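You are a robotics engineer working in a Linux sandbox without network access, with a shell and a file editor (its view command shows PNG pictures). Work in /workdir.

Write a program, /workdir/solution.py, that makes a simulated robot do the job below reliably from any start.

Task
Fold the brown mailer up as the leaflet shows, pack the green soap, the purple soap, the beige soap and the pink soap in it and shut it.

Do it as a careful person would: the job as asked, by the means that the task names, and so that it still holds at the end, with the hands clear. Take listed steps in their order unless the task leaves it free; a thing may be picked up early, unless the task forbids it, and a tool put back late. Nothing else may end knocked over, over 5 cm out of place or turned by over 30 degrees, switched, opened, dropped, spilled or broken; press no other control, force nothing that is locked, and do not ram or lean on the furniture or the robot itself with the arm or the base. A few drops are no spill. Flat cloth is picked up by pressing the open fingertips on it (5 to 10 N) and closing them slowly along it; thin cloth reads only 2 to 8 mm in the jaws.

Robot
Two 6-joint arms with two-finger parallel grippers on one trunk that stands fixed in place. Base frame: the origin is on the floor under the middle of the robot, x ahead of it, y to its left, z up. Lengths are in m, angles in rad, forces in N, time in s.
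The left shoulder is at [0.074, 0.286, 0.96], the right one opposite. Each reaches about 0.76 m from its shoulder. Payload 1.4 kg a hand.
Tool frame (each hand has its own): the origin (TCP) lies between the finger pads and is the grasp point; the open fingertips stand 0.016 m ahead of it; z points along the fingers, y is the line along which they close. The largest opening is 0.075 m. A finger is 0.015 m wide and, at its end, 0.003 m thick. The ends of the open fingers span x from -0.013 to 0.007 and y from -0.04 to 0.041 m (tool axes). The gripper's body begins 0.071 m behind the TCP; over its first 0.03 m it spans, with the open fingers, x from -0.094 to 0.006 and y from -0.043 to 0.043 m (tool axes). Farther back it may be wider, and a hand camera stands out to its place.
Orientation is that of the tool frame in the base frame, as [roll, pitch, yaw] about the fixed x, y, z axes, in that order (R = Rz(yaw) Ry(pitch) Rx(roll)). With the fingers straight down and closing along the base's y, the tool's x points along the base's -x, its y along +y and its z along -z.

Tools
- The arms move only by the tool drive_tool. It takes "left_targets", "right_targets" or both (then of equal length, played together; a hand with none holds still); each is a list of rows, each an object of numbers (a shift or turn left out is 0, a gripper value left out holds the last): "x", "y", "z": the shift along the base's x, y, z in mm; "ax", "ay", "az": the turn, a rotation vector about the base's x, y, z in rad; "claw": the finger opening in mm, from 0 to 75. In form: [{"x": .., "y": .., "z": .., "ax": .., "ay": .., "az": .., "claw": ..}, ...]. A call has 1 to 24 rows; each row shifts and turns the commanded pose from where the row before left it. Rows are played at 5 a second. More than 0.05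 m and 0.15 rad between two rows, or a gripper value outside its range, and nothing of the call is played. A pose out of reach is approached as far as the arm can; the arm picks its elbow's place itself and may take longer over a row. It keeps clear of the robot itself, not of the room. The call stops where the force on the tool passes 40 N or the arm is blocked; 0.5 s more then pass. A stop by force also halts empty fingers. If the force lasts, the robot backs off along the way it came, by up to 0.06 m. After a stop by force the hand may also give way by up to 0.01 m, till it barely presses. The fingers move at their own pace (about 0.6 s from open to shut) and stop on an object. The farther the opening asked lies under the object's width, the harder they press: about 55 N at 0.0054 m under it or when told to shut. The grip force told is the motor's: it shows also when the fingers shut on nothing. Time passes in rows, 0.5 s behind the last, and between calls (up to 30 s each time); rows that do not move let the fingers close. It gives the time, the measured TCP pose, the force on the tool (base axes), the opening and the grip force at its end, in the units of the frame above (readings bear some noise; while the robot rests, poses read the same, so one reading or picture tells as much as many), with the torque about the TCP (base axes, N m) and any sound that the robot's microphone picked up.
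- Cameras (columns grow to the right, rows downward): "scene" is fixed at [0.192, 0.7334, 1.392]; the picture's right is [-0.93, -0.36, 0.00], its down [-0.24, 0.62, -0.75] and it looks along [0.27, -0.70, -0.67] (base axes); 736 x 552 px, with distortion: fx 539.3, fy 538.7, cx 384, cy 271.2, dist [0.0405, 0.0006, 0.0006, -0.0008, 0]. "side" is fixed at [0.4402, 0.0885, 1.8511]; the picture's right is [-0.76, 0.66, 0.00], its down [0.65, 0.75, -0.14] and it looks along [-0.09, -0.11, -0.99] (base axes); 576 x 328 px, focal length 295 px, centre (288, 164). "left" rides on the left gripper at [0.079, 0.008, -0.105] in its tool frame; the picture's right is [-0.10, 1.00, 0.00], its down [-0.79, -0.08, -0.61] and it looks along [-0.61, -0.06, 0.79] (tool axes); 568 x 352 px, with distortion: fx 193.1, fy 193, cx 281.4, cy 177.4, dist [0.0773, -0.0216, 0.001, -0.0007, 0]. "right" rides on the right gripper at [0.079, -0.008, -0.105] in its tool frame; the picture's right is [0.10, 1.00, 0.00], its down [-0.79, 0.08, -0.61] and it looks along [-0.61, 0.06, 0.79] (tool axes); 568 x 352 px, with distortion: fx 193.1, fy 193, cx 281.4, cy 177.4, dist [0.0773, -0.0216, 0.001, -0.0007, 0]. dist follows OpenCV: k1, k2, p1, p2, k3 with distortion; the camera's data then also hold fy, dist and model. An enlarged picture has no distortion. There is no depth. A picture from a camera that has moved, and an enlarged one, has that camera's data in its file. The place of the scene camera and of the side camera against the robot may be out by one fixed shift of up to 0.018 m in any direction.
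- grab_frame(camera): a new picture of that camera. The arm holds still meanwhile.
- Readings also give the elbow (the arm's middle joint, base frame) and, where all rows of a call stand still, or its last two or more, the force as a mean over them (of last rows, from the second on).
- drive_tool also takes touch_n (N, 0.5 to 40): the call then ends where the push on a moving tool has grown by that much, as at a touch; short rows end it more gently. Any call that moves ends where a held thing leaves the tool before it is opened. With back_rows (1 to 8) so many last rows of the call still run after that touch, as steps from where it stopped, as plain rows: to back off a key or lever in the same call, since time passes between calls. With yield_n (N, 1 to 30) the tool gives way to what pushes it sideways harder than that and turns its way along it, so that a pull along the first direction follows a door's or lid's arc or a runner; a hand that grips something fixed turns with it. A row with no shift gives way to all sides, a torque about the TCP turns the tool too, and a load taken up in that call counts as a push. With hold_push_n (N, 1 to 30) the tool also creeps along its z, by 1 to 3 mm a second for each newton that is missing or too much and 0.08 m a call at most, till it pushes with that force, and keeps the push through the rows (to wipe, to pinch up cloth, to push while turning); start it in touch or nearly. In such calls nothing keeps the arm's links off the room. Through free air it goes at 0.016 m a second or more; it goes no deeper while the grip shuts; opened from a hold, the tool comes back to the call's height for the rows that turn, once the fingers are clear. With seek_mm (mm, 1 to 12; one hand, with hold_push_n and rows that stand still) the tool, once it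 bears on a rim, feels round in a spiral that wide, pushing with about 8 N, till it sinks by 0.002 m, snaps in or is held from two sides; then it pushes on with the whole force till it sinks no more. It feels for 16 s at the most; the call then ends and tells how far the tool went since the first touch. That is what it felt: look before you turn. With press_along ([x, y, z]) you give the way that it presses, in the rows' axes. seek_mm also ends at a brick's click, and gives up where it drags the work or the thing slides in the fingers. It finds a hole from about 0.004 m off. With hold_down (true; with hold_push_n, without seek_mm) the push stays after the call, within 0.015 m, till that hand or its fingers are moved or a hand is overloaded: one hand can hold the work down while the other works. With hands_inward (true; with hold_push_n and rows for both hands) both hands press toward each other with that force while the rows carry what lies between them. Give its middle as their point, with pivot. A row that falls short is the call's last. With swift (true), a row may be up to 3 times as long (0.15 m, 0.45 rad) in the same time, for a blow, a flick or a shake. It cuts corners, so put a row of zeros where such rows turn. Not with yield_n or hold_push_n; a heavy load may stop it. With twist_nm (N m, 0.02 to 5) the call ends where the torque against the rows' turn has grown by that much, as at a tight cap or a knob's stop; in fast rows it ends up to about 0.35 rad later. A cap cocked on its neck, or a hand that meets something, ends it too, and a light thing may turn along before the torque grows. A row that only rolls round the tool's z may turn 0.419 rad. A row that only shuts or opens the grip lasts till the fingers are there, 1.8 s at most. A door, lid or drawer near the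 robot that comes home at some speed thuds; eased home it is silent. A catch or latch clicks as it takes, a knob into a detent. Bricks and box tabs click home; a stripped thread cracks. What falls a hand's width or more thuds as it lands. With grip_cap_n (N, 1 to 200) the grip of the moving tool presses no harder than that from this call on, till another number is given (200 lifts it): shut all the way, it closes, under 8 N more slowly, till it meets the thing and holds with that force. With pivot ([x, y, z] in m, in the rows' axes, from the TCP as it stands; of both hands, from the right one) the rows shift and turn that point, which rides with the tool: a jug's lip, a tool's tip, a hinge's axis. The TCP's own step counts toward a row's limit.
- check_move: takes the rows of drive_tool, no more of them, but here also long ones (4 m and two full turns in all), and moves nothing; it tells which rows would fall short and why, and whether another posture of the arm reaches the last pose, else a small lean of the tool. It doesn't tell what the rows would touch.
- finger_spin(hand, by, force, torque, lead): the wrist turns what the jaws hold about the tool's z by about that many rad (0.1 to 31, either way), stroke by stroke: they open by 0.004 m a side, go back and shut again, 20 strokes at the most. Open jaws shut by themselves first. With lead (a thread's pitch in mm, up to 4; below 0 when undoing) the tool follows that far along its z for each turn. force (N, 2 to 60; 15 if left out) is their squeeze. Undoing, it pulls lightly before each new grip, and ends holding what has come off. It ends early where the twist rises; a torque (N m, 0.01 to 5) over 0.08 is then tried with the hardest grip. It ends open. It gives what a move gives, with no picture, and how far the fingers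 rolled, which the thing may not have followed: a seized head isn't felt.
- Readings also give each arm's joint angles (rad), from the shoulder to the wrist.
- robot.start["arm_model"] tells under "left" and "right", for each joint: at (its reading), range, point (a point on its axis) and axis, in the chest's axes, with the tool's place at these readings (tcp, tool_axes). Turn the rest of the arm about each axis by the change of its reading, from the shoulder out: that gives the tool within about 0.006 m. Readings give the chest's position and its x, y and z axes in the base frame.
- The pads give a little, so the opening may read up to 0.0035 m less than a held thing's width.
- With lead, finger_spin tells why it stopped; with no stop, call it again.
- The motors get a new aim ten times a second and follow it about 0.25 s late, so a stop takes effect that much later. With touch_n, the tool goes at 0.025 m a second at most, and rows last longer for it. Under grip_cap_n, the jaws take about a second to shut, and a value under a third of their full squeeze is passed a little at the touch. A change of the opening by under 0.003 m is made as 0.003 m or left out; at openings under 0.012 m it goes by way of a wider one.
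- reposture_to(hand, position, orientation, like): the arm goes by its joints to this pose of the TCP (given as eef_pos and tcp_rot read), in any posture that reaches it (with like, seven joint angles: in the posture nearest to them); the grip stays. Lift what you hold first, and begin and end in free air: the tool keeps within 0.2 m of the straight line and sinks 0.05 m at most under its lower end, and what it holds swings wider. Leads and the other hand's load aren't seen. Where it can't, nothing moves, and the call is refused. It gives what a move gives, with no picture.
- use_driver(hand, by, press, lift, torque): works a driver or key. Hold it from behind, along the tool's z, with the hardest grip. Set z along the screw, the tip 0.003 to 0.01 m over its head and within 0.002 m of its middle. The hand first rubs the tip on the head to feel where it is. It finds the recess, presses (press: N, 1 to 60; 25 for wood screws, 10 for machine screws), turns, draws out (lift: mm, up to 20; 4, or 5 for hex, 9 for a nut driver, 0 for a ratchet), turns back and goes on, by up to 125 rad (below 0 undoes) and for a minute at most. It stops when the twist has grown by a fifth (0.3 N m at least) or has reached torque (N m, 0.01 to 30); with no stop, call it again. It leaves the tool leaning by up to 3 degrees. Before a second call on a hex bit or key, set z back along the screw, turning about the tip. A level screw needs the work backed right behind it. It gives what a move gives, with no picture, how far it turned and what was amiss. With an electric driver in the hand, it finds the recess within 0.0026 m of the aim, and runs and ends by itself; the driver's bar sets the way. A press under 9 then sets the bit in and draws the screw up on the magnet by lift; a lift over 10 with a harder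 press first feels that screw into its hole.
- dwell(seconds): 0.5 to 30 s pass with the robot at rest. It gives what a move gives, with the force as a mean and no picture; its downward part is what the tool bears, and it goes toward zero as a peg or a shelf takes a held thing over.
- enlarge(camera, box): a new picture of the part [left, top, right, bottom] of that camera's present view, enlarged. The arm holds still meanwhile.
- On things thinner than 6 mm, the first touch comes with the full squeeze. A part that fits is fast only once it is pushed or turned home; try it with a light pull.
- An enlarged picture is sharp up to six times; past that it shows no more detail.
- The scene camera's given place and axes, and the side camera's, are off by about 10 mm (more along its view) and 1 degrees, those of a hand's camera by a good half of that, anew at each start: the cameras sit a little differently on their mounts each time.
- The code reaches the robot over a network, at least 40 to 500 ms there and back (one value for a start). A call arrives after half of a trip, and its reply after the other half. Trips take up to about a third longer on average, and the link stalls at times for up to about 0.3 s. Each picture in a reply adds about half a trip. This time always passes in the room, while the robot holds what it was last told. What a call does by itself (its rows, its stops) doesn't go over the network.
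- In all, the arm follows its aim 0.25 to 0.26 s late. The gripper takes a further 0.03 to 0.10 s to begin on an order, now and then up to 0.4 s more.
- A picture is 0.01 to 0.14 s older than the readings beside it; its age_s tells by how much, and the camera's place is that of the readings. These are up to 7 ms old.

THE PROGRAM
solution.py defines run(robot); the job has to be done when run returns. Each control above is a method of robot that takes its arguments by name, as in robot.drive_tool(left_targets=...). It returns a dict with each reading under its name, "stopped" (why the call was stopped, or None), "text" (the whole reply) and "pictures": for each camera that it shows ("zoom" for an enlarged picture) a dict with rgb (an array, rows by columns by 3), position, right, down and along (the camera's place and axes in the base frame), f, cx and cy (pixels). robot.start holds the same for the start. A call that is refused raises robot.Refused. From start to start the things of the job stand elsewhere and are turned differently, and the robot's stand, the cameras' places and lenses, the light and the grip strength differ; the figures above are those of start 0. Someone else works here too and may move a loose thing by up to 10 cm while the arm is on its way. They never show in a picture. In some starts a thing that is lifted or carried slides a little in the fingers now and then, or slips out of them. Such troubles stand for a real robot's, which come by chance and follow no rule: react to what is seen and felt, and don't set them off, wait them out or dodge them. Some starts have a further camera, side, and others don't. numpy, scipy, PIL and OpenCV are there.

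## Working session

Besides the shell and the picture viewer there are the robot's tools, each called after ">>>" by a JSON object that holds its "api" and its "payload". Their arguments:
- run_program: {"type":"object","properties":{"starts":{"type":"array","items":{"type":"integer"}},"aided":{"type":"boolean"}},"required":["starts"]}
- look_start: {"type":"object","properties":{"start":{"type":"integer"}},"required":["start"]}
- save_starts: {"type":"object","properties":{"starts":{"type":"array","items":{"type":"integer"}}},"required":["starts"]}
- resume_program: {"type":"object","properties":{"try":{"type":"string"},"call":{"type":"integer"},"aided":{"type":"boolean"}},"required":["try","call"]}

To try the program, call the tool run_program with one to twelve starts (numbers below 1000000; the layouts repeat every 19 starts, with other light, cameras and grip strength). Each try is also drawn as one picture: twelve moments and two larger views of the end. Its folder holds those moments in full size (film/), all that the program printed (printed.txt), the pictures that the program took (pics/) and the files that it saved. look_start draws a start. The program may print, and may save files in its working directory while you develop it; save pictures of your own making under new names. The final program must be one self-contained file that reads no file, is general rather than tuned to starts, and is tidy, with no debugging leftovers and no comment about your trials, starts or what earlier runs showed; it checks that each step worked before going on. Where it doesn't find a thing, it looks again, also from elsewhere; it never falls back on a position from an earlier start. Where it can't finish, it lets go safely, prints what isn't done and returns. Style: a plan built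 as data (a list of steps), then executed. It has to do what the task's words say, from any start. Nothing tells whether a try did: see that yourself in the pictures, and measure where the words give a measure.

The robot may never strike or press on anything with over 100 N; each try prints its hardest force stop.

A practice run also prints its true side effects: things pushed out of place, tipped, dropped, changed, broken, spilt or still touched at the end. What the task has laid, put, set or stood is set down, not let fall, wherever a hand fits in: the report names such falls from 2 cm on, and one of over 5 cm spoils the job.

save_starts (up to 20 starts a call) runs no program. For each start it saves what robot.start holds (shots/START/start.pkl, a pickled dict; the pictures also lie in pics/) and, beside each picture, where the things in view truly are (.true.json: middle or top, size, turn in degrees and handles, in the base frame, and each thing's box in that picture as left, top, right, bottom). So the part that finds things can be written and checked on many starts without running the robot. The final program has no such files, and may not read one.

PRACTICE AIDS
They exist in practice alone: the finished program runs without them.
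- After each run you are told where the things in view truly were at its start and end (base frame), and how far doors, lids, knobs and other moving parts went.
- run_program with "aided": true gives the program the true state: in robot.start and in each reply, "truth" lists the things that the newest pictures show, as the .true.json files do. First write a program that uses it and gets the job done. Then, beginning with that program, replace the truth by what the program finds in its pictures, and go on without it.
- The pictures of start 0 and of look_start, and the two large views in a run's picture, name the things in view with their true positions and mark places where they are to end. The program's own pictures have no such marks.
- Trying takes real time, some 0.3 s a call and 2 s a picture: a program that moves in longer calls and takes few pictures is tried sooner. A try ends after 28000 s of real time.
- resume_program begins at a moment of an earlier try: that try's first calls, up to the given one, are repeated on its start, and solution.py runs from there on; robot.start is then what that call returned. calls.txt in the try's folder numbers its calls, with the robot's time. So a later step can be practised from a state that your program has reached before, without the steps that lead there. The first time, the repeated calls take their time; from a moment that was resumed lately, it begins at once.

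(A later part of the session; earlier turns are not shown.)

```bash
cd /workdir; ls dev; wc -l dev/*.py; cat dev/build.py; cat dev/plan.py
```

```text
arm.py
bench.py
blank.py
body.py
build.py
cam.py
debug.py
dry.py
e0.py
e1.py
e2.py
e3.py
e4.py
ed.py
fake.py
kin.py
last.sh
lib.py
maps.py
mk.sh
mont.py
old
pack.py
pics.py
place.py
plan.py
plot.py
redo.py
show.py
skills.py
table.py
track.py
   181 dev/arm.py
   266 dev/bench.py
   106 dev/blank.py
   134 dev/body.py
    13 dev/build.py
    59 dev/cam.py
   106 dev/debug.py
     3 dev/dry.py
    65 dev/e0.py
    46 dev/e1.py
    39 dev/e2.py
    32 dev/e3.py
    24 dev/e4.py
     9 dev/ed.py
    78 dev/fake.py
   165 dev/kin.py
    16 dev/lib.py
    25 dev/maps.py
    11 dev/mont.py
   166 dev/pack.py
     6 dev/pics.py
   137 dev/place.py
    83 dev/plan.py
    10 dev/plot.py
    15 dev/redo.py
    40 dev/show.py
   397 dev/skills.py
   116 dev/table.py
   252 dev/track.py
  2600 total
import sys,glob,pickle,base64,zlib,ast,os
# build.py exp.py [run step|cNNN]
mods=os.environ.get('MODS','kin cam blank body arm track table bench skills place pack plan').split()
src=''.join(open(f'/workdir/dev/{m}.py').read() for m in mods)+open('/workdir/dev/debug.py').read()+'\n'+open(sys.argv[1]).read()
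st=''
if len(sys.argv)>2:
    d=sorted(glob.glob(f'/workdir/runs/{sys.argv[2]}*'))[0]
    if sys.argv[3][0]=='c':
        n=int(sys.argv[3][1:]); s=pickle.load(open(glob.glob(f'{d}/c{n:04d}_*.pkl')[0],'rb'))['state']; s.update(calls=n,step=0); s.setdefault('bench',pickle.load(open(sorted(glob.glob(d+'/state*.pkl'))[-1],'rb'))['bench']); raw=pickle.dumps(s)
    else: raw=open(f'{d}/state{int(sys.argv[3]):02d}.pkl','rb').read()
    st=base64.b64encode(zlib.compress(raw)).decode()
    print('resume',os.path.basename(d),'call',pickle.loads(raw)['calls'])
src+=f'\nSTATE={st!r}\n'; ast.parse(src); open('/workdir/solution.py','w').write(src)


# ---------------------------------------------------------------- the plan

SQUARE, ASKEW = np.array([0.41, 0.05, -90 * DEG]), np.array([0.42, 0.08, -35 * DEG])
PACKING = np.array([0.42, 0.08, -45 * DEG])


class Step(NamedTuple):
    what: str
    done: Callable      # these two take the packer
    act: Callable
    tries: int = 5


def folding(name, least, station, *jobs, tries=5):
    """The step that works a crease till it rests at the angle least."""
    return Step(f"folding the {name}", lambda packer: packer.angle(name) >= least,
                lambda packer: packer.fold(station, *(functools.partial(job, packer, name) for job in jobs)), tries)


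def raise_handle(packer):
    """The flat blank can only be dragged; a raised wall or ear lets the hands turn it, too."""
    jobs = [(job, name) for name in RIMS for job in (Packer.front_wall if "wall" in name else Packer.back_ear, Packer.pinch)]
    packer.fold(None, *(functools.partial(job, packer, name) for job, name in jobs))


def rolling(side):
    return Step(f"rolling the {side} wall in", lambda packer: packer.rolled(side),
                lambda packer: packer.fold(SQUARE, lambda: packer.roll(side)))


def packing(name):
    return Step(f"packing the {name}", lambda packer: name in packer.packed, lambda packer: packer.pack(PACKING, name), 8)


PLAN = [
    Step("finding the mailer", lambda packer: packer.tray is not None, Packer.explore, 2),
    Step("raising a panel to hold the blank by", Packer.handles, raise_handle, 12),
    folding("front wall", 79, SQUARE, Packer.front_wall, Packer.pinch, tries=8),
    folding("right back ear", 66, SQUARE, Packer.back_ear, Packer.pinch, tries=8),
    folding("left back ear", 66, SQUARE, Packer.back_ear, Packer.pinch, tries=8),
    folding("back wall", 40, SQUARE, Packer.back_wall),
    folding("right front ear", 62, SQUARE, Packer.front_ear),
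    folding("left front ear", 62, SQUARE, Packer.front_ear),
    folding("right outer wall", 35, SQUARE, Packer.outer_wall),
    rolling("right"),
    folding("left outer wall", 35, SQUARE, Packer.outer_wall),
    rolling("left"),
    *map(packing, SOAP_TINTS),
    folding("right wing", 78, SQUARE, Packer.wing),
    folding("left wing", 78, SQUARE, Packer.wing),
    folding("tuck flap", 12, None, Packer.kink),
    folding("tuck flap", 52, ASKEW, Packer.flap),
    folding("lid", 38, ASKEW, Packer.lid),
    folding("lid", 85, ASKEW, Packer.tuck),
]


def carry_out(packer, step):
    """Try the step till it is seen to be done; after trouble, let go and look afresh."""
    shaken = False
    for _ in range(step.tries):
        try:
            if shaken:
                packer.recover()
            shaken = False
            if step.done(packer):
                return True
            step.act(packer)
        except (Trouble, packer.robot.Refused) as trouble:
            print(f"{step.what}: {trouble}")
            shaken = True
    return not shaken and step.done(packer)


def run(robot):
    packer = Packer(robot)
    undone = list(PLAN)
    while undone and carry_out(packer, undone[0]):
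        del undone[0]
    packer.retire()
    print("Not done: " + ", ".join(dict.fromkeys(step.what for step in undone)) if undone else "The mailer is packed and shut.")
```

```bash
cd /workdir; cat dev/place.py
```

```text
# ---------------------------------------------------------------- where the work is done

OVERVIEWS = [(0.3, 0.2, 1.0), (0.33, 0.13, 1.06), (0.3, 0.33, 1.05), (0.38, 0.25, 1.03)]
STRIDE = np.array([0.02, 0.02, 10 * DEG])
STRIDES = np.argwhere(np.ones((21, 35, 25))) - (10, 17, 12)
SLIDING_ROOM, FETCHING, TABLE_FRICTION = 18 * MM, 2.5, 0.35


class Worker(Folder):
    """Finds the things, and takes the mailer to where the hands can do each job."""

    def overview(self, place, tilt=0):
        for arm in self.arms.values():
            goal = frame(rot(-EY * tilt * DEG) @ axes(-EZ, -EX), np.multiply(place, [1, SIDE_OF[arm.hand], 1]))
            self.move(arm, goal, pace=0.03, claws=WATCH_OPENING)
        return [self.sight(arm) for arm in self.arms.values()]

    def calibrate(self):
        """Find where each hand's camera sits, from how it sees the fingers."""
        for arm in self.arms.values():
            self.restart(arm)
        for arm in self.arms.values():
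            for x, y, z in ((0.4, 0.24, 0.93), (0.34, 0.3, 0.9), (0.44, 0.15, 0.95)):
                self.move(arm, frame(axes(-EZ, -EX), (x, y * SIDE_OF[arm.hand], z)), pace=0.03)
                shots = []
                for opening in (0.075, 0.05, 0.025):
                    self.set_claw(arm, opening)
                    shots.append((self.shoot(arm), arm.opening))
                arm.mount, share = find_mount(MOUNTS[arm.hand], shots)
                if share > 0.6:
                    break
            else:
                raise Trouble(f"the {arm.hand} camera doesn't show its fingers")

    def explore(self):
        """Find the blank, the table's edge in front of it, the leaflet and the tray."""
        self.calibrate()
        for place in OVERVIEWS:
            near = self.overview(place)
            self.tracker.place[:] = find_blank(near)
            if self.tracker.update(near):
                far = self.overview((0.47, 0.2, 0.98), 28)
                self.tray, self.edge = find_tray(near + far), self.mailer_cloud()[:, 0].min()
                if self.tray.any():
                    self.fixed = np.vstack([find_leaflet(far, self.edge), rim_of(self.tray) + 8 * MM * EZ])
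                    return
        raise Trouble("the blank or the tray is nowhere to be seen")

    def room_at(self, places):
        """How far the mailer would be from other things, the trunk and the table's edge at these places."""
        motions = frame(rot(places[:, 2:] * EZ), places * [1, 1, 0] + (TABLE + MM) * EZ).astype(np.float32)
        rim = apply(inv(self.tracker.box()), self.mailer_cloud()[:len(BLANK.points):4])
        gaps = cKDTree(self.things).query(MAP[:, :, None] + np.outer(np.arange(9) * 0.02, EZ), distance_upper_bound=0.1)[0]
        room = apply(motions, BLANK.outline[0])[..., 0].min(1) - self.edge + SLIDING_ROOM
        for points in apply(motions, rim).swapaxes(0, 1):
            cells = np.clip(np.round((points - MAP[0, 0]) / (MAP_CELL, MAP_CELL, 0.02)), 0, np.array(gaps.shape) - 1).astype(int)
            room = np.minimum.reduce([room, gaps[tuple(cells.T)], trunk_gap(points)])
        return room

    def handles(self):
        """The grips by which the mailer can be carried."""
        if self.angle("front wall") > 60:
            return FRONT_GRIPS
        return [grip for side in SIDES for grip in EAR_GRIPS[side] if self.angle(f"{side} back ear") > 60]

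    def sites(self, station):
        """Ways along which the mailer can be slid, to ever less handy places; the empty way leaves it where it is."""
        cells = STRIDES if self.handles() else STRIDES[STRIDES[:, 2] == 0]
        room, strides = self.room_at(self.tracker.place + cells * STRIDE), norm(cells)
        cells = cells[room >= np.minimum(room[strides == 0] + MM * (strides - 2), SLIDING_ROOM)]
        places, here, tree = self.tracker.place + cells * STRIDE, norm(cells).argmin(), cKDTree(cells)
        far, came = dijkstra(tree.sparse_distance_matrix(tree, 1.8, output_type="coo_matrix"), indices=here, return_predecessors=True)
        cost = 0.2 * far + FETCHING * (far > 0) + (0 if station is None else norm((places - station) / STRIDE))
        for _ in range(40):
            way = [cost.argmin()]
            if cost[way[0]] == np.inf:
                return
            cost[(norm(cells - cells[way[0]]) < 1.9) & ((far > 0) | (way[0] == here))] = np.inf
            while way[0] != here:
                way.insert(0, came[way[0]])
            yield places[way[1:]]

    def site_for(self, jobs, station):
        """The way to the handiest place at which one of the jobs can be done, and how it is done there."""
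        here = self.tracker.place.copy()
        for places in self.sites(station):
            self.tracker.place[:] = [here, *places][-1]
            way = next(filter(None, map(self.plan, filter(None, (make() for make in jobs)))), None)
            self.tracker.place[:] = here
            if way:
                return places, way
        raise OutOfReach("the hands can't get at it")

    def carrying(self, hold, places):
        """A hold on the mailer that goes on to take it through these places."""
        motions = [on_table(*place) @ inv(self.tracker.box()) for place in places]

        def course(turns):
            poses, merit = hold.course(turns)
            return [*poses, *(motion @ poses[-1] for motion in motions)], merit
        return hold._replace(course=course, scenes=hold.scenes + [NOTHING] * len(places), openings=hold.openings + hold.openings[-1:] * len(places))

    def carry(self, places):
        """Slide the mailer along the places, as far as one hand can take it."""
        hold = self.grip(self.handles(), 3) if self.handles() else self.press(BASE_PRESSES[:3], 9)

        def perform(work):
            hold.perform(work)
            arm, motions = work.arm, np.array([on_table(*place) for place in places[:count]]) @ inv(self.tracker.box())
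            poses = np.array([arm.aim, *(motions @ arm.aim)])
            drags = TABLE_FRICTION * work.stroke.press * unit(np.diff(apply(poses, TIP), axis=0))
            self.move(arm, poses, arm.force + np.vstack([drags[:1], drags]), settle=3, within=4 * MM)
            self.probe(arm, f'carried miss{arm.miss() / MM}')
            short = arm.miss() * [1, 1, 0]
            arm.aim, arm.way_out = shifted(arm.aim, short), shifted(motions[-1] @ arm.way_out, short)
            self.tracker.place[:] = places[count - 1] + short
            self.expect(self.tracker.folds, [], 6 * MM)
        for count in range(len(places), 0, -1):
            if way := self.plan(Job([self.carrying(stroke, places[:count]) for stroke in hold.strokes], perform, hold.bends)):
                return self.do(way)
        raise OutOfReach("no hand can move the mailer")

    def work(self, station, *jobs):
        """Do the first of the jobs that can be done, near the station; the mailer is slid there first."""
        for carried in range(7):
            places, way = self.site_for(jobs, station if carried < 4 else None)
            if not len(places):
                return self.do(way)
            self.carry(places)
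            self.survey()
        raise Trouble("the mailer doesn't come to where it is wanted")

    def fold(self, station, *jobs):
        self.work(station, *jobs)
        self.survey()
```

```bash
cd /workdir; cat dev/skills.py
```

```text
# ---------------------------------------------------------------- folding

SET_SHARE, SET_START = 0.57, 10 * DEG
FRONT, BACK, LID, FLAP = (BLANK.index[name] for name in ("front wall", "back wall", "lid", "tuck flap"))
CREASE_STIFFNESS = BLANK.hinged * [1.2 if "wing" in name else 2.1 for name in BLANK.names]


def set_by(rest, angle):
    """Where creases come to rest once they have been bent to the angle."""
    return np.maximum(rest, SET_SHARE * (angle - SET_START))


def moments(rest, folds):
    return CREASE_STIFFNESS * (folds - set_by(rest, folds))


class Spot:
    """A place on a panel's rim (mm, in the flat drawing), to be pushed from behind at a depth from the rim."""

    def __init__(self, x, y, depth=11):
        self.point, self.depth = np.array([x, y, 0]) * MM, depth * MM
        nearest = np.argmin(norm(BLANK.points - self.point) + BLANK.at_root)
        self.panel, self.out = BLANK.owner[nearest], BLANK.normals[nearest]
        outward = BLANK.outward[self.panel]
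        self.length = (self.point - BLANK.crease[self.panel]) @ outward
        self.root = frame(axes(EZ, np.cross(EZ, outward)), self.point - self.length * outward)

    def rim(self, frames):
        """The spot's place, the way out of the panel there, and the way in which it is pushed."""
        T = frames[self.panel]
        return apply(T, self.point), T[:3, :3] @ self.out, T[:3, 2]

    def lever(self, frames, crease):
        """How the spot moves with a crease that carries it."""
        hinges, ways = BLANK.hinges(frames)
        edge, out, _ = self.rim(frames)
        return np.cross(ways[crease], edge - self.depth / 2 * out - hinges[crease])

    def touched(self, frames, turns):
        """Tool poses in which the shut fingers reach past the rim and touch the panel, how squarely they bear,
        and how much they do so with their side instead of their end."""
        edge, out, normal = self.rim(frames)
        along, ahead = np.cross(out, normal), turns[..., 2]
        flat = unit(ahead - (ahead @ along)[..., None] * along)
        on_face = (flat @ normal > 0)[..., None]
        side = np.where(on_face, normal, np.cross(flat, along))
        pose = touching(turns, edge - normal * HALF_CARD + self.depth * np.where(on_face, -out, flat), side, self.depth)
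        return pose, side @ normal, finger_reach(turns, normal, 1) - finger_reach(turns, normal, 0)


class Grip:
    """Where the fingertips lie on a panel that is held by its faces (mm, in the flat drawing), and how they point."""

    def __init__(self, x, y, inward, lean):
        self.tips, self.inward, self.lean = np.array([x, y, 0]) * MM, unit([*inward, 0]), lean
        self.panel = BLANK.panel_at(self.tips)
        self.creases = np.nonzero(BLANK.carries[:, self.panel])[0]


RIMS = {"front wall": [Spot(x, -108.3) for x in (25, -25, 56, -56)], "right back ear": [Spot(136, 77)], "left back ear": [Spot(-136, 77)]}
FRONT_GRIPS = [Grip(x, -85, (0, 1), 54) for x in (30, -30, 55, -55)]
EAR_GRIPS = {side: [Grip(s * x, y, (-s, -0.8), 33) for x, y in ((112, 85), (112, 89), (108, 90))] for side, s in SIDES.items()}
BASE_PRESSES = [(0, 10), (-40, 10), (40, 10), (-40, 25), (40, 25)]
FLAP_GRIPS = [Grip(x, 238, (0, -1), 60) for x in (0, 40, -40)]
SIDE_PARTS = {side: [BLANK.index[f"{side} {name}"] for name in ("outer wall", "wall top", "inner wall", "front ear", "back ear")]
              for side in SIDES}
ROLLED = np.array([89.5, 83.5, 96.2, 89.5, 89.5]) * DEG
LOWEST_RIM, PRIED = 13 * MM, 14.6
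SKID, SKID_WAY = np.array([-5, 0, 16]) * MM, unit([-0.92, 0, -1])
SKID_TURNS = np.array([rot(EZ * way) @ rot(EX * 47 * DEG) @ axes(-EZ, EY) for way in np.arange(-48, 49, 8) * DEG])

# The inner finger's x and z and the opening (mm), and the push outward and upward (N).
ROLL = np.array([(87, 88, 60, -2, 0), (68, 84, 60, -3, -1), (55, 72, 60, -3, -3), (50, 55, 60, -3, -5), (51, 44, 54, -3, -5),
                 (55, 35, 38, -3, -4), (60, 28, 29, -3, -5), (67, 20, 22, -2, -10), (80, 17, 8, 0, 0)])
# The lid's and the flap's angle (degrees), then the lower finger's y and z (mm); the opening (mm), and the push along y and z (N).
TUCK = np.array([(0, 0, 35, 0, 0), (50, 90, 35, 1.5, -1), (52, 112, 35, 2.5, -1), (60, 112, 35, 2.5, -1), (70, 109, 35, 2.5, -1.5)])
SHUT = np.array([(-64, 52, 44, 1, -1.5), (-67, 36, 50, 0, -2), (-67, 18, 50, 0, -8)])


class Folder(Bench):
    """The jobs by which the hands work the card."""

    def angle(self, name):
        return self.tracker.folds[BLANK.index[name]] / DEG

    def folded(self, angles):
        """The present folds, with these creases at other angles (degrees)."""
        folds = self.tracker.folds.copy()
        folds[[BLANK.index[name] for name in angles]] = np.array(list(angles.values())) * DEG
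        return folds

    def expect(self, folds, creases, slid=3 * MM):
        """These creases were worked, and should now stand as in folds."""
        self.tracker.doubt(slid, np.nonzero(self.tracker.folds > 10 * DEG)[0], DEG)
        self.tracker.doubt(0, creases)
        self.tracker.folds[:] = np.where(self.tracker.locked, self.tracker.folds, folds)

    def land(self, arm):
        """Bear lightly on what lies under the fingertips; gives how much higher it lies than was thought."""
        self.move(arm, arm.aim, -6 * EZ)
        return min(max(arm.miss()[2], -3 * MM), 4 * MM)

    def pinching(self, spot, tilt):
        """One finger stands on the spot's rim, the other one behind its crease, and the hand leans back about that one."""
        rest, heel = self.tracker.folds[spot.panel], 67 * MM - spot.length
        foot, tilts = np.array([0, heel, HALF_CARD]), np.r_[-2, np.linspace(-2, tilt, 5)] * DEG
        across = np.arcsin(np.sin(rest) + heel / spot.length * np.sin(tilts))
        widths = heel * np.cos(tilts) + spot.length * np.cos(across) + np.where(np.arange(6), -MM, 7 * MM)

        def course(turns):
            poses = [about(foot + 2 * MM * EY, -EX, tilt) @ touching(turns, foot - EY * width / 2, -EZ) for tilt, width in zip(tilts, widths)]
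            above = shifted(poses[0], EZ * (0.015 + spot.length * np.sin(rest)))
            return self.tracker.box() @ spot.root @ np.array([above, *poses]), tilt / 6 - 4 * turns[..., 2, 2] - 10
        scene = without(self.mailer_cloud()[BLANK.skin_owner != spot.panel], apply(self.tracker.box() @ spot.root, foot), 0.07)
        return Stroke(course, straddling(EY, -EZ, 35), [scene] * 7, [widths[0], *widths], (tilts + across)[-1], 20)

    def pinch(self, name):
        """Pry a flat panel up so far that a finger fits under it."""
        def perform(work):
            self.arrive(work)
            arm, poses, widths = work.arm, work.poses(), work.stroke.openings
            self.move(arm, poses[1], pace=0.008)
            poses = shifted(poses, self.land(arm) * EZ)
            self.move(arm, poses[2], -9 * EZ, claws=widths[2] - 5 * MM, grip_cap_n=9)
            self.set_claw(arm, arm.claw)
            self.move(arm, poses[2], -20 * EZ)
            self.set_claw(arm, widths[2] - 14 * MM, grip_cap_n=6)
            self.move(arm, poses[2:], -20 * EZ)
            self.probe(arm, 'up')
            self.move(arm, poses[-2:1:-1], -7 * EZ, claws=widths[0])
            self.leave(arm, poses[0])
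            self.expect(set_by(self.tracker.folds, self.folded({name: work.stroke.about / DEG})), [BLANK.index[name]], 5 * MM)
        if self.angle(name) < PRIED:
            return Job([self.pinching(spot, tilt) for spot in RIMS[name] for tilt in (34, 40)], perform, [BLANK.index[name]])

    def gripped(self, grip, states, turns):
        local = frame(turns, grip.tips - turns @ TIP)
        return [self.tracker.frames(folds)[grip.panel] @ local for folds in states]

    def gripping(self, grip, states, press, merit=0):
        """The stroke that takes a panel by its faces and follows it through these folds."""
        def course(turns):
            poses = self.gripped(grip, states, turns)
            return [backed(poses[0], GRIP_LEAVE), *poses], merit + turns[..., 2] @ grip.inward
        scenes = [self.mailer_cloud(), *(self.mailer_cloud(folds)[BLANK.skin_owner != grip.panel] for folds in states)]
        openings = [GRIP_OPENING] * 2 + [4 * MM] * (len(states) - 1)
        turns = straddling(EZ, grip.inward, grip.lean, 3)
        return Stroke(course, turns, scenes, openings, (grip, states[-1]), press, len(states) * (len(states) > 1))

    def grip(self, grips, press=HOLDING_PUSH):
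        """Hold the mailer down by a panel's faces."""
        def perform(work):
            self.grasp(work)
            self.move(work.arm, work.arm.aim, -press * EZ)
        return Job([self.gripping(grip, [self.tracker.folds], press) for grip in grips], perform, grips[0].creases)

    def twist(self, grips, name, angles, press, keep=False):
        """Bend a crease to the greatest of the angles that can be had, by a grip on a panel that it carries."""
        def perform(work):
            self.grasp(work)
            arm, (grip, bent), before = work.arm, work.stroke.about, self.tracker.folds.copy()
            bent = self.folded({name: bent[BLANK.index[name]] / DEG})
            self.move(arm, self.gripped(grip, np.linspace(before, bent, 12), work.turn), np.linspace(0, -press, 12)[:, None] * EZ)
            self.probe(arm, 'twisted')
            left = bent if keep else set_by(before, bent)
            arm.way_out = backed(self.gripped(grip, [left], work.turn)[0], GRIP_LEAVE)
            if not keep:
                self.call("dwell", seconds=6)
                self.move(arm, self.gripped(grip, np.linspace(bent, left, 8), work.turn), np.linspace(-press, -2, 8)[:, None] * EZ)
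            self.expect(left, grip.creases, 5 * MM)
        strokes = [self.gripping(grip, np.linspace(self.tracker.folds, self.folded({name: angle}), 3), press, (angle - max(angles)) / 12)
                   for angle in angles for grip in grips]
        return Job(strokes, perform, np.concatenate([grip.creases for grip in grips]))

    def pressing(self, x, y, press):
        """The stroke that stands the open fingertips on the flat card, to both sides of the place x, y (mm)."""
        place = np.array([x * MM, y * MM, HALF_CARD])

        def course(turns):
            pose = self.tracker.box() @ touching(turns, place, -EZ)
            feet = np.abs(place) + np.abs(turns[..., 1]) * WATCH_OPENING / 2
            return [shifted(backed(pose, 0.012), 0.012 * EZ), pose], np.where((feet[..., 0] < 0.08) & (feet[..., 1] < 0.1), -turns[..., 2, 2], -9)
        turns = np.vstack([straddling(rot(EZ * way) @ EX, -EZ, 45, 15) for way in np.arange(0, 180, 15) * DEG])
        cloud = self.mailer_cloud()
        return Stroke(course, turns, [cloud[cloud[:, 2] > TABLE + 4 * MM]] * 2, [WATCH_OPENING] * 2, None, press)

    def press(self, places, press=HOLDING_PUSH):
        """Hold the flat card down with the fingertips."""
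        def perform(work):
            self.arrive(work)
            self.move(work.arm, work.poses()[1], pace=0.008)
            self.move(work.arm, shifted(work.arm.aim, self.land(work.arm) * EZ), -press * EZ)
        return Job([self.pressing(x, y, press) for x, y in places], perform)

    def pushing(self, spot, states, merit=0):
        """The stroke that pushes a panel at the spot through these folds."""
        low = spot.rim(self.tracker.frames(states[0]))[0][2] < TABLE + 0.02

        def course(turns):
            turns = self.tracker.box()[:3, :3] @ turns
            poses, square, sidelong = zip(*(spot.touched(self.tracker.frames(folds), turns) for folds in states))
            _, out, normal = spot.rim(self.tracker.frames(states[0]))
            back = 0.025 * unit(out * [1, 1, 0]) + 0.02 * EZ if low else -0.014 * normal - (0.008 + spot.depth / 2) * turns[..., 2]
            return [shifted(poses[0], back), *poses], merit + 2 - 3 * np.mean(sidelong, 0) - 9 * (np.min(square, 0) < 0.6)
        scenes = [without(self.mailer_cloud(folds), spot.rim(self.tracker.frames(folds))[0], spot.depth + 0.009) for folds in states]
        return Stroke(course, TURNS, scenes[:1] + scenes, [0] * (len(scenes) + 1), spot)

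    def push(self, work, crease, states, rest=None):
        """Lead the pushing hand through these folds, after the hand that holds the mailer if that gives way."""
        arm, spot, holder = work.arm, work.stroke.about, self.other(work.arm)
        poses, forces = [], []
        for folds in states:
            frames = self.tracker.frames(folds)
            lever, normal = spot.lever(frames, crease), spot.rim(frames)[2]
            poses.append(spot.touched(frames, self.tracker.box()[:3, :3] @ work.turn)[0])
            forces.append(normal * (0 if rest is None else moments(rest, folds)[crease] / max(lever @ normal, 0.02)))
        self.move(arm, shifted(np.array(poses), holder.gave()), forces, pace=0.008)
        arm.aim = shifted(poses[-1], holder.gave())
        self.settle(arm, 2 * (rest is not None), 2 * MM)

    def set_against(self, work):
        """Bring the pushing fingers up to their spot, or under it while the holding hand lifts the mailer."""
        arm, holder, spot = work.arm, self.other(work.arm), work.stroke.about
        edge, out, normal = spot.rim(self.tracker.frames())
        if edge[2] > TABLE + 0.02:
            return self.move(arm, shifted(work.poses()[1], -4 * MM * normal), pace=0.008, settle=3, within=1.5 * MM)
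        held, push, lying = holder.aim, holder.force, edge[2] < TABLE + LOWEST_RIM
        if lying:
            self.move(holder, [held, shifted(held, 0.04 * EZ)])
        self.move(arm, shifted(work.poses()[1], 0.018 * unit(out * [1, 1, 0])), pace=0.008, settle=2)
        self.move(arm, work.poses()[1], pace=0.008, settle=1)
        if lying:
            self.move(holder, [held, held], [0 * EZ, push])

    def bend(self, name, spots, angle, hold, setting=0):
        """Push the named crease to the angle, at one of the spots, and let it spring back against the hand."""
        crease, before, frames = BLANK.index[name], self.tracker.folds.copy(), self.tracker.frames()
        lacking = max(TABLE + LOWEST_RIM - spots[0].rim(frames)[0][2], 0)
        start = self.folded({name: (before[crease] + lacking / norm(spots[0].lever(frames, crease))) / DEG})
        keys = np.linspace(start, self.folded({name: angle}), 2 + int((angle - start[crease] / DEG) / 30))

        def perform(work):
            self.arrive(work)
            self.set_against(work)
            self.probe(work.arm, f'set miss{work.arm.miss() / MM}')
            for a, b in zip(keys, keys[1:]):
                self.push(work, crease, np.linspace(a, b, 4)[1:], before)
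            self.probe(work.arm, f'bent miss{work.arm.miss() / MM} holder{self.other(work.arm).gave() / MM}')
            if setting:
                self.call("dwell", seconds=setting)
            rest = set_by(before, keys[-1])
            self.push(work, crease, np.linspace(keys[-1], rest, 6)[1:])
            self.leave(work.arm, self.pushing(work.stroke.about, [rest]).course(work.turn)[0][0])
            self.expect(rest, [crease])
        return Job([self.pushing(spot, keys, -0.2 * k) for k, spot in enumerate(spots)], perform, [crease], hold)

    def rolling(self, side, y, folds):
        """The stroke that pushes a side wall up, rolls its inner wall over and squeezes the two together."""
        s, outer = SIDES[side], folds[SIDE_PARTS[side][0]]
        rising = [(93 + 108 * np.cos(a), 108 * np.sin(a) - 20, 60) for a in np.linspace(outer, 85 * DEG, 3)]
        path = np.array([np.add(rising[0], (14, 0, 0)), *rising, *ROLL[:, :3]]) * MM

        def course(turns):
            return [self.tracker.box() @ touching(turns, np.array([s * (x + opening / 2), y * MM, z]), -EZ) for x, z, opening in path], -turns[..., 2, 2]
        cloud, own = self.mailer_cloud(folds), np.isin(BLANK.skin_owner, SIDE_PARTS[side])
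        return Stroke(course, straddling(EX, -EZ, 45), [cloud] + [cloud[~own]] * (len(path) - 1), list(path[:, 2]))

    def roll(self, side):
        """Roll a side wall in over its ears, while the other hand keeps the back wall up or the mailer down."""
        def perform(work):
            self.arrive(work)
            arm, poses, openings = work.arm, work.poses(), work.stroke.openings
            outward = self.tracker.box()[:3, 0] * SIDES[side]
            pushes = np.vstack([[[0, 0], [0, 0], [-1, 0], [-1.5, 0]], ROLL[:, 3:]]) @ [outward, EZ]
            arm.way_out = shifted(backed(poses[-1], 0.06), 0.03 * EZ)
            self.heard.clear()
            for a, b in ((1, 5), (5, 8), (8, 11), (11, 12)):
                self.move(arm, poses[a:b], pushes[a:b], pace=0.008, claws=openings[a:b], grip_cap_n=CARD_GRIP)
                self.probe(arm, 'roll')
            for lean in (5, 7, 9, 11):
                self.move(arm, poses[-1], claws=3 * MM)
                self.set_claw(arm, 3 * MM)
                self.probe(arm, 'squeezed')
                arm.aim = arm.pose()
                self.move(arm, arm.aim, lean * (outward - EZ))
                self.set_claw(arm, 12 * MM)
                self.probe(arm, 'eased')
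                self.clicks[side] += self.heard.count("click")
                self.heard.clear()
                if self.clicks[side] >= 2:
                    break
            self.move(arm, arm.aim, claws=0.022)
            self.leave(arm, backed(arm.aim, 0.06))
            self.expect(self.folded(dict(zip(np.take(BLANK.names, SIDE_PARTS[side]), ROLLED / DEG))), SIDE_PARTS[side])
        stands = self.angle("back wall") > 80
        hold = self.grip(FRONT_GRIPS) if stands else self.twist(EAR_GRIPS[OTHER[side]], "back wall", [92], 10, keep=True)
        return Job([self.rolling(side, y, self.folded({"back wall": 90})) for y in (-20, -5, 10)], perform, SIDE_PARTS[side] + [FRONT, BACK], hold)

    def skidding(self, spot, states, beyond):
        """The stroke that bears down on the spot with the sloping side of the shut fingers, which reach beyond it."""
        above = self.mailer_cloud()[:, 2].max() - spot.rim(self.tracker.frames(states[0]))[0][2] + 0.015

        def course(turns):
            merit, turns = 3 * turns[..., 1, 2], self.tracker.box()[:3, :3] @ turns
            poses = [frame(turns, spot.rim(self.tracker.frames(folds))[0] - turns @ (SKID + beyond * SKID_WAY)) for folds in states]
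            return [shifted(poses[0], above * EZ), *poses], merit
        scenes = [self.mailer_cloud(folds)[~BLANK.carries[LID, BLANK.skin_owner]] for folds in states]
        return Stroke(course, SKID_TURNS, [self.mailer_cloud(), *scenes], [0] * (len(states) + 1), press=10)

    def skid(self, name, spot, angle, beyond, presses, setting):
        """Fold the named crease by bearing down on the spot, so that the table takes the push."""
        keys = np.linspace(self.tracker.folds, self.folded({name: angle}), len(presses))

        def perform(work):
            self.arrive(work)
            arm, poses, rest = work.arm, work.poses(), set_by(keys[0], keys[-1])
            self.move(arm, shifted(poses[1], 3 * MM * EZ), pace=0.008, settle=2, within=1.5 * MM)
            self.move(arm, poses[1:], np.outer(presses, -EZ), pace=0.008, settle=2, within=2 * MM)
            self.call("dwell", seconds=setting)
            self.probe(arm, f'set miss{arm.miss() / MM}')
            back = self.skidding(spot, np.linspace(rest, keys[-1], 3), beyond).course(work.turn)[0]
            self.leave(arm, [back[2], back[1], shifted(back[1], 0.03 * EZ)])
            self.expect(rest, [LID, FLAP], 5 * MM)
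        return Job([self.skidding(spot, keys, beyond)], perform, [LID, FLAP])

    def back_up(self):
        """Stand the fingertips against the back wall, just under the lid's hinge."""
        def perform(work):
            self.arrive(work)
            self.move(work.arm, work.poses()[1], pace=0.006, settle=1)
        return Job([self.pushing(Spot(0, 108.3, 10), [self.tracker.folds])], perform)

    def tuck(self, _):
        """The lower of the parted fingers pushes the flap in behind the front wall, the upper one takes the lid down."""
        inward, across = unit([0, 1, -1]), unit([0, 1, 1])
        keys = [np.maximum(self.tracker.folds, self.folded({"lid": lid, "tuck flap": flap})) for lid, flap in TUCK[:, :2]]
        tips = [apply(BLANK.frames(np.eye(4), folds)[FLAP], (0, 0.249, -HALF_CARD)) for folds in keys]
        tips = [tips[0] - 0.02 * inward, *tips, *(SHUT[:, :2] * MM @ [EY, EZ])]
        rows = np.vstack([TUCK[:1], TUCK, SHUT])
        openings = rows[:, 2] * MM

        def course(turns):
            poses = [self.tracker.box() @ touching(turns, tip + across * opening / 2, inward) for tip, opening in zip(tips, openings)]
            return poses, 2 * turns[..., 2] @ inward

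        def perform(work):
            self.arrive(work)
            arm, holder = work.arm, self.other(work.arm)
            for pose, push, opening in list(zip(work.poses(), rows[:, 3:] @ self.tracker.box()[:3, 1:3].T, openings))[1:]:
                self.move(arm, shifted(pose, holder.gave()), push, pace=0.008, claws=opening)
                arm.aim = shifted(pose, holder.gave())
                self.settle(arm, 2 * (push[2] > -5), 2 * MM)
                self.probe(arm, f'miss{arm.miss() / MM} holder{holder.gave() / MM}')
            self.call("dwell", seconds=5)
            self.leave(arm, [arm.aim, shifted(arm.aim, 0.06 * EZ)])
            self.expect(self.folded({"lid": 90, "tuck flap": 89}), [LID, FLAP], 5 * MM)
        stroke = Stroke(course, straddling(across, inward, 35), [self.mailer_cloud()] + [NOTHING] * (len(tips) - 1), list(openings))
        return Job([stroke], perform, [LID, FLAP], self.back_up())

    def front_wall(self, name):
        if self.angle(name) >= PRIED:
            return self.bend(name, RIMS[name], 148, self.press(BASE_PRESSES, 16), 8)

    def back_ear(self, name):
        if self.angle(name) >= PRIED:
            return self.bend(name, RIMS[name], 142, self.press([(x, y) for x in (0, -40 * SIDES[name.split()[0]]) for y in (80, 40)]))

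    def back_wall(self, name):
        angles = [angle for angle in (50, 60, 70, 80, 92) if angle > 1.5 * self.angle(name) + 18]
        return self.twist(EAR_GRIPS["left"] + EAR_GRIPS["right"], name, angles, 8)

    def front_ear(self, name):
        return self.bend(name, [Spot(SIDES[name.split()[0]] * 124, -98)], 135, self.grip(FRONT_GRIPS))

    def outer_wall(self, name):
        return self.bend(name, [Spot(SIDES[name.split()[0]] * 195.3, y) for y in (-45, -10)], 88, self.grip(FRONT_GRIPS))

    def wing(self, name):
        return self.bend(name, [Spot(SIDES[name.split()[0]] * 120.7, y, 14) for y in (172, 180)], 145, self.grip(FLAP_GRIPS), 3)

    def kink(self, name):
        return self.twist(FLAP_GRIPS, name, [50], 8)

    def flap(self, name):
        return self.skid(name, Spot(0, 264.6), 105, 16 * MM, (3, 5, 4, 3), 5)

    def lid(self, name):
        return self.skid(name, Spot(0, 217.6), 80, 30 * MM, (10, 5, 2, 2, 2), 15)

    def rolled(self, side):
        """Whether the side wall was heard to lock and is seen to stand; from then on it is taken as rigid."""
        outer, top, inner = self.tracker.folds[SIDE_PARTS[side][:3]] / DEG
        if self.clicks[side] >= 2 and outer > 80 and top + inner > 165:
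            self.tracker.lock(SIDE_PARTS[side] + [FRONT, BACK], np.r_[ROLLED, 89.5 * DEG, 90 * DEG])
        return self.tracker.locked[SIDE_PARTS[side][0]]
```

```bash
cd /workdir; cat dev/bench.py
```

```text
# ---------------------------------------------------------------- choosing hands and postures

TURNS = np.array([rot(EZ * way) @ rot(EY * tilt) @ rot(EZ * roll) @ axes(-EZ, -EX)
                  for tilt in np.arange(0, 73, 12) * DEG
                  for way in np.arange(0, 360 if tilt else 1, 22.5) * DEG
                  for roll in np.arange(0, 360, 22.5) * DEG])
SIDE_OF = {"left": 1, "right": -1}
PARKED = {hand: frame(axes(-EZ, -EX), (0.3, 0.45 * side, 1.0)) for hand, side in SIDE_OF.items()}
LINE_OF_SIGHT, WATCH_OPENING = unit([-0.34, 0, 1]), 70 * MM
VIEWPOINTS = np.array([(0.25, 0.55, -0.8), (0.5, 0.4, -0.75), (0, 0.75, -0.65)])
TIP_MIDDLE = np.array([0.5, 0, 16]) * MM
GRIP_LEAVE, GRIP_OPENING, CARD_GRIP, HOLDING_PUSH = 42 * MM, 16 * MM, 200, 12


def finger_corners(depth):
    """Corners of the shut fingers, at their end and depth behind it, from the middle of their end."""
    return np.array([[x, side * (1.65 * MM + 0.176 * d), -d] for d in (0, depth)
                     for x in (5.5 * MM, -5.5 * MM - 0.92 * d) for side in (1, -1)])


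def finger_reach(turns, way, depth):
    """How far the last stretch of the shut fingers reaches along the way, beyond the middle of their end."""
    return (np.swapaxes(turns @ finger_corners(depth).T, -1, -2) * way[..., None, :]).sum(-1).max(-1)


def touching(turns, point, way, depth=0):
    """Tool poses whose shut fingers end at the point and reach just as far along the way as it lies."""
    return frame(turns, point - turns @ TIP_MIDDLE - way * finger_reach(turns, way, depth)[..., None])


def straddling(across, inward, most, step=5):
    """Turns of a hand that closes along across, with its fingers within an angle of inward."""
    return np.array([rot(across * lean) @ axes(inward, np.cross(across, inward) * flip)
                     for lean in np.arange(-most, most + 1, step) * DEG for flip in (1, -1)])


def backed(poses, distance):
    return shifted(poses, -distance * poses[..., :3, 2])


def without(cloud, points, radius=0.02):
    return cloud[cKDTree(np.reshape(points, (-1, 3))).query(cloud)[0] > radius]


class Stroke(NamedTuple):
    """A motion of one hand that can be made with the hand turned in many ways."""

    course: Callable    # turns -> the key poses, from the one that it waits in, and how well each turn suits
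    turns: np.ndarray
    scenes: list        # for each key pose, the points of the mailer that are to be kept clear of
    openings: list
    about: object = None
    press: float = 0    # how hard the hand bears down
    alone: int = 0      # how many key poses are passed before the other hand comes


class Job(NamedTuple):
    """Something to be done by the best of several strokes, while the other hand may have a job that holds the mailer."""

    strokes: list
    perform: Callable   # takes the choice
    bends: tuple = ()   # the creases that it may change
    hold: object = None


class Choice(NamedTuple):
    score: float
    arm: Arm
    stroke: Stroke
    turn: np.ndarray

    def poses(self):
        return np.array(self.stroke.course(self.turn)[0])

    def cloud(self, first=0):
        return arm_cloud(self.arm, self.poses()[first:], self.stroke.openings[first:])


class Way(NamedTuple):
    score: float
    job: Job
    work: Choice
    hold: Choice


class Bench(Driver):
    """Both arms at the table, with what is known of the things on it."""

    def __init__(self, robot):
        super().__init__(robot)
        self.tracker = Tracker(self.arms)
        self.fixed, self.tray, self.edge = NOTHING, None, None
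        self.soaps, self.packed, self.clicks = dict.fromkeys(SOAP_TINTS), set(), dict.fromkeys(SIDES, 0)
        self.swung = set()      # the creases that may have changed since the last survey

    @property
    def things(self):
        """Points on all that is on the table besides the mailer and what is in it."""
        loose = [apply(pose, SOAP_SKIN[::3]) for name, pose in self.soaps.items() if pose is not None and name not in self.packed]
        if self.tray is not None and all(pose is None for pose in self.soaps.values()):
            loose = [thinned(MAP[self.tray], 10 * MM) + 0.025 * EZ]
        return np.vstack([self.fixed, *loose])

    def sight(self, arm):
        return Sight(arm, self.shoot(arm), self.other(arm))

    def look(self, arm):
        """Check on the mailer with one camera, shortly before that hand touches it."""
        sight = self.sight(arm)
        before = apply(inv(self.tracker.box()) @ arm.pose(), TIP)
        self.tracker.update([sight])
        if self.tracker.share < 0.35 or norm(apply(inv(self.tracker.box()) @ arm.pose(), TIP) - before) > 0.02:
            raise Trouble("the mailer isn't where it was")
        return sight

    def watching(self, target, way, distance):
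        """The stroke that holds the hand's camera where it sees the target along this way."""
        cloud = self.mailer_cloud()

        def course(turns):
            rays = turns @ LINE_OF_SIGHT
            pose = frame(turns, target - distance * rays - turns @ MOUNTS["left"][:3, 3])
            room = cKDTree(cloud).query(apply(pose, TIP), distance_upper_bound=0.07)[0]
            return [pose] * 2, 12 * (rays @ way - 1) + 2 * (turns[..., 0] @ EZ) - 10 * distance + 2 - 9 * (room < 0.06)
        return Stroke(course, TURNS, [cloud] * 2, [WATCH_OPENING] * 2)

    def watch(self, arms, target, way, distance=0.28):
        """Of these arms, take the one that gets there best to where it sees the target; gives that arm."""
        strokes = [self.watching(target, unit(way), distance + more) for more in (0, 0.06)]
        choice = max(filter(None, (self.best(arm, strokes) for arm in arms if not arm.load)), key=lambda choice: choice.score, default=None)
        if choice and norm(choice.poses()[0][:3, 3] - choice.arm.aim[:3, 3]) > 0.02:
            self.travel(choice.arm, choice.poses()[0], WATCH_OPENING)
        return choice.arm if choice else arms[0]

    def survey(self):
        """Let go of the mailer and look at it with both hands' cameras, from other sides if it isn't made out."""
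        self.let_go()
        for way in VIEWPOINTS:
            cloud = self.mailer_cloud()
            middle = (cloud.min(0) + cloud.max(0)) / 2
            for arm in sorted(self.arms.values(), key=lambda arm: norm(arm.aim[:3, 3] - middle)):
                self.watch([arm], middle, way * [1, -SIDE_OF[arm.hand], 1])
            if self.tracker.update([self.sight(arm) for arm in self.arms.values()], sorted(self.swung)):
                return self.swung.clear()
            self.swung.update(np.nonzero(self.tracker.folds > 10 * DEG)[0])
            self.tracker.doubt(10 * MM, self.swung, 4 * DEG)
        raise Trouble("the mailer can't be made out")

    def mailer_cloud(self, folds=None):
        return BLANK.cloud(self.tracker.frames(folds))

    def swept(self, stroke):
        """Where the mailer's panels go in a stroke."""
        return np.vstack([NOTHING, without(thinned(np.vstack(stroke.scenes), 4 * MM), self.mailer_cloud(), 8 * MM)])

    def body(self, arm):
        return arm_cloud(arm, np.array([arm.pose(), arm.placed(arm.order)]), arm.opening)

    def best(self, arm, strokes, other=NOTHING):
        """The best way for this arm to make one of the strokes, clear of all things and the other arm's cloud."""
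        found = None
        for stroke in strokes:
            poses, merit = stroke.course(stroke.turns)
            poses = np.array(poses)
            qs = arm.solve(poses)
            free = leeway(qs).min(0)
            score = merit + 2.5 * np.minimum(free, 0.3) - 0.1 * norm(qs[0] - arm.q)
            ranked = [i for i in np.argsort(-score) if free[i] > 0.07 and merit[i] > -5]
            clouds = [np.vstack([scene, self.things, NOTHING if k < stroke.alone else other]) for k, scene in enumerate(stroke.scenes)]
            for k in range(0, len(ranked), 64):
                some = np.array(ranked[k:k + 64])
                if found and score[some[0]] + 1.5 < found.score:
                    break
                told = arm.strained(poses[1:, some], -stroke.press * EZ)
                room = np.minimum(trunk_gap(apply(told, shape(stroke.openings[-1]).hull)).min((0, 2)) / (25 * MM), 2.5)
                for at, opening, cloud in zip(poses, stroke.openings, clouds):
                    if len(some):
                        room = np.minimum(room, clearance(arm, at[some], opening, cloud))
                        some, room = some[room >= 1], room[room >= 1]
                for i, total in zip(some, score[some] + room - 1):
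                    if not found or total > found.score:
                        found = Choice(total, arm, stroke, stroke.turns[i])
        return found

    def way_to(self, arm, goal, opening):
        return route(arm, goal, min(opening, arm.claw), np.vstack([self.mailer_cloud(), self.things]), self.body(self.other(arm)))

    def travel(self, arm, goal, opening):
        """Take the hand to the goal through free air; the other hand makes way if it has to."""
        try:
            way = self.way_to(arm, goal, opening)
        except Trouble:
            if self.other(arm).holds:
                raise
            self.park(self.other(arm))
            way = self.way_to(arm, goal, opening)
        arm.claw, before = min(opening, arm.claw), arm.q
        self.move(arm, way + way[-1:], pace=0.03, claws=[arm.claw] * len(way) + [opening])
        arm.learn_lags(before)

    def park(self, arm):
        self.move(arm, self.way_to(arm, PARKED[arm.hand], arm.claw), pace=0.035)

    def clear_for(self, choice):
        """Take the other hand away, if it is idle and near the stroke."""
        other, busy = self.other(choice.arm), np.vstack([choice.cloud(), self.swept(choice.stroke)])
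        if not other.holds and clearance(other, other.pose()[None], other.claw, busy, False)[0] < 0.03:
            self.park(other)

    def arrive(self, choice):
        """Bring the hand to where its stroke begins, by what its camera sees there."""
        arm = choice.arm
        self.travel(arm, choice.poses()[0], choice.stroke.openings[0])
        self.look(arm)
        self.move(arm, choice.poses()[0], settle=1, within=2 * MM)
        arm.way_out = arm.aim

    def let_go(self):
        """Take the hands that are at the card back to where they came from, the working one first."""
        for arm in sorted(self.arms.values(), key=lambda arm: arm.holds):
            if arm.way_out is not None:
                self.move(arm, arm.aim)
                self.set_claw(arm, max(arm.claw, GRIP_OPENING))
                self.leave(arm, arm.way_out)

    def leave(self, arm, poses, **options):
        self.move(arm, poses, **options)
        arm.way_out = arm.anchor = None
        self.tracker.doubt(2 * MM)

    def grasp(self, choice):
        """Close the hand on the card; the light mailer falls in with it."""
        arm = choice.arm
        self.arrive(choice)
        self.move(arm, choice.poses()[1], pace=0.008, settle=1)
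        self.set_claw(arm, 0, grip_cap_n=CARD_GRIP)
        self.tracker.doubt(2 * MM)
        if not 0.6 * MM < arm.opening < 3.5 * MM:
            raise Trouble("the fingers missed the card")

    def plan(self, job):
        """The best hand and posture for the job and for its hold, or None."""
        pairs, holds = [], job.hold.strokes if job.hold else []
        for arm in self.arms.values():
            for stroke in job.strokes:
                work = self.best(arm, [stroke])
                hold = work and holds and self.best(self.other(arm), holds, np.vstack([work.cloud(), self.swept(stroke)]))
                if work and holds and not hold:
                    fingers = shape(0).skin[shape(0).skin[:, 2] > -0.04]
                    hold = self.best(self.other(arm), holds, np.vstack([*apply(work.poses(), fingers), self.swept(stroke)]))
                    work = hold and self.best(arm, [stroke], hold.cloud(hold.stroke.alone))
                if work:
                    pairs.append(Way(work.score + (0.5 * hold.score if hold else 0), job, work, hold))
        return max(pairs, key=lambda way: way.score, default=None)

    def do(self, way):
        self.swung.update(way.job.bends)
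        if way.hold:
            self.swung.update(way.job.hold.bends)
            self.clear_for(way.hold)
            way.job.hold.perform(way.hold)
            way.hold.arm.anchor = apply(way.hold.arm.reading, TIP)
        self.clear_for(way.work)
        way.job.perform(way.work)
```

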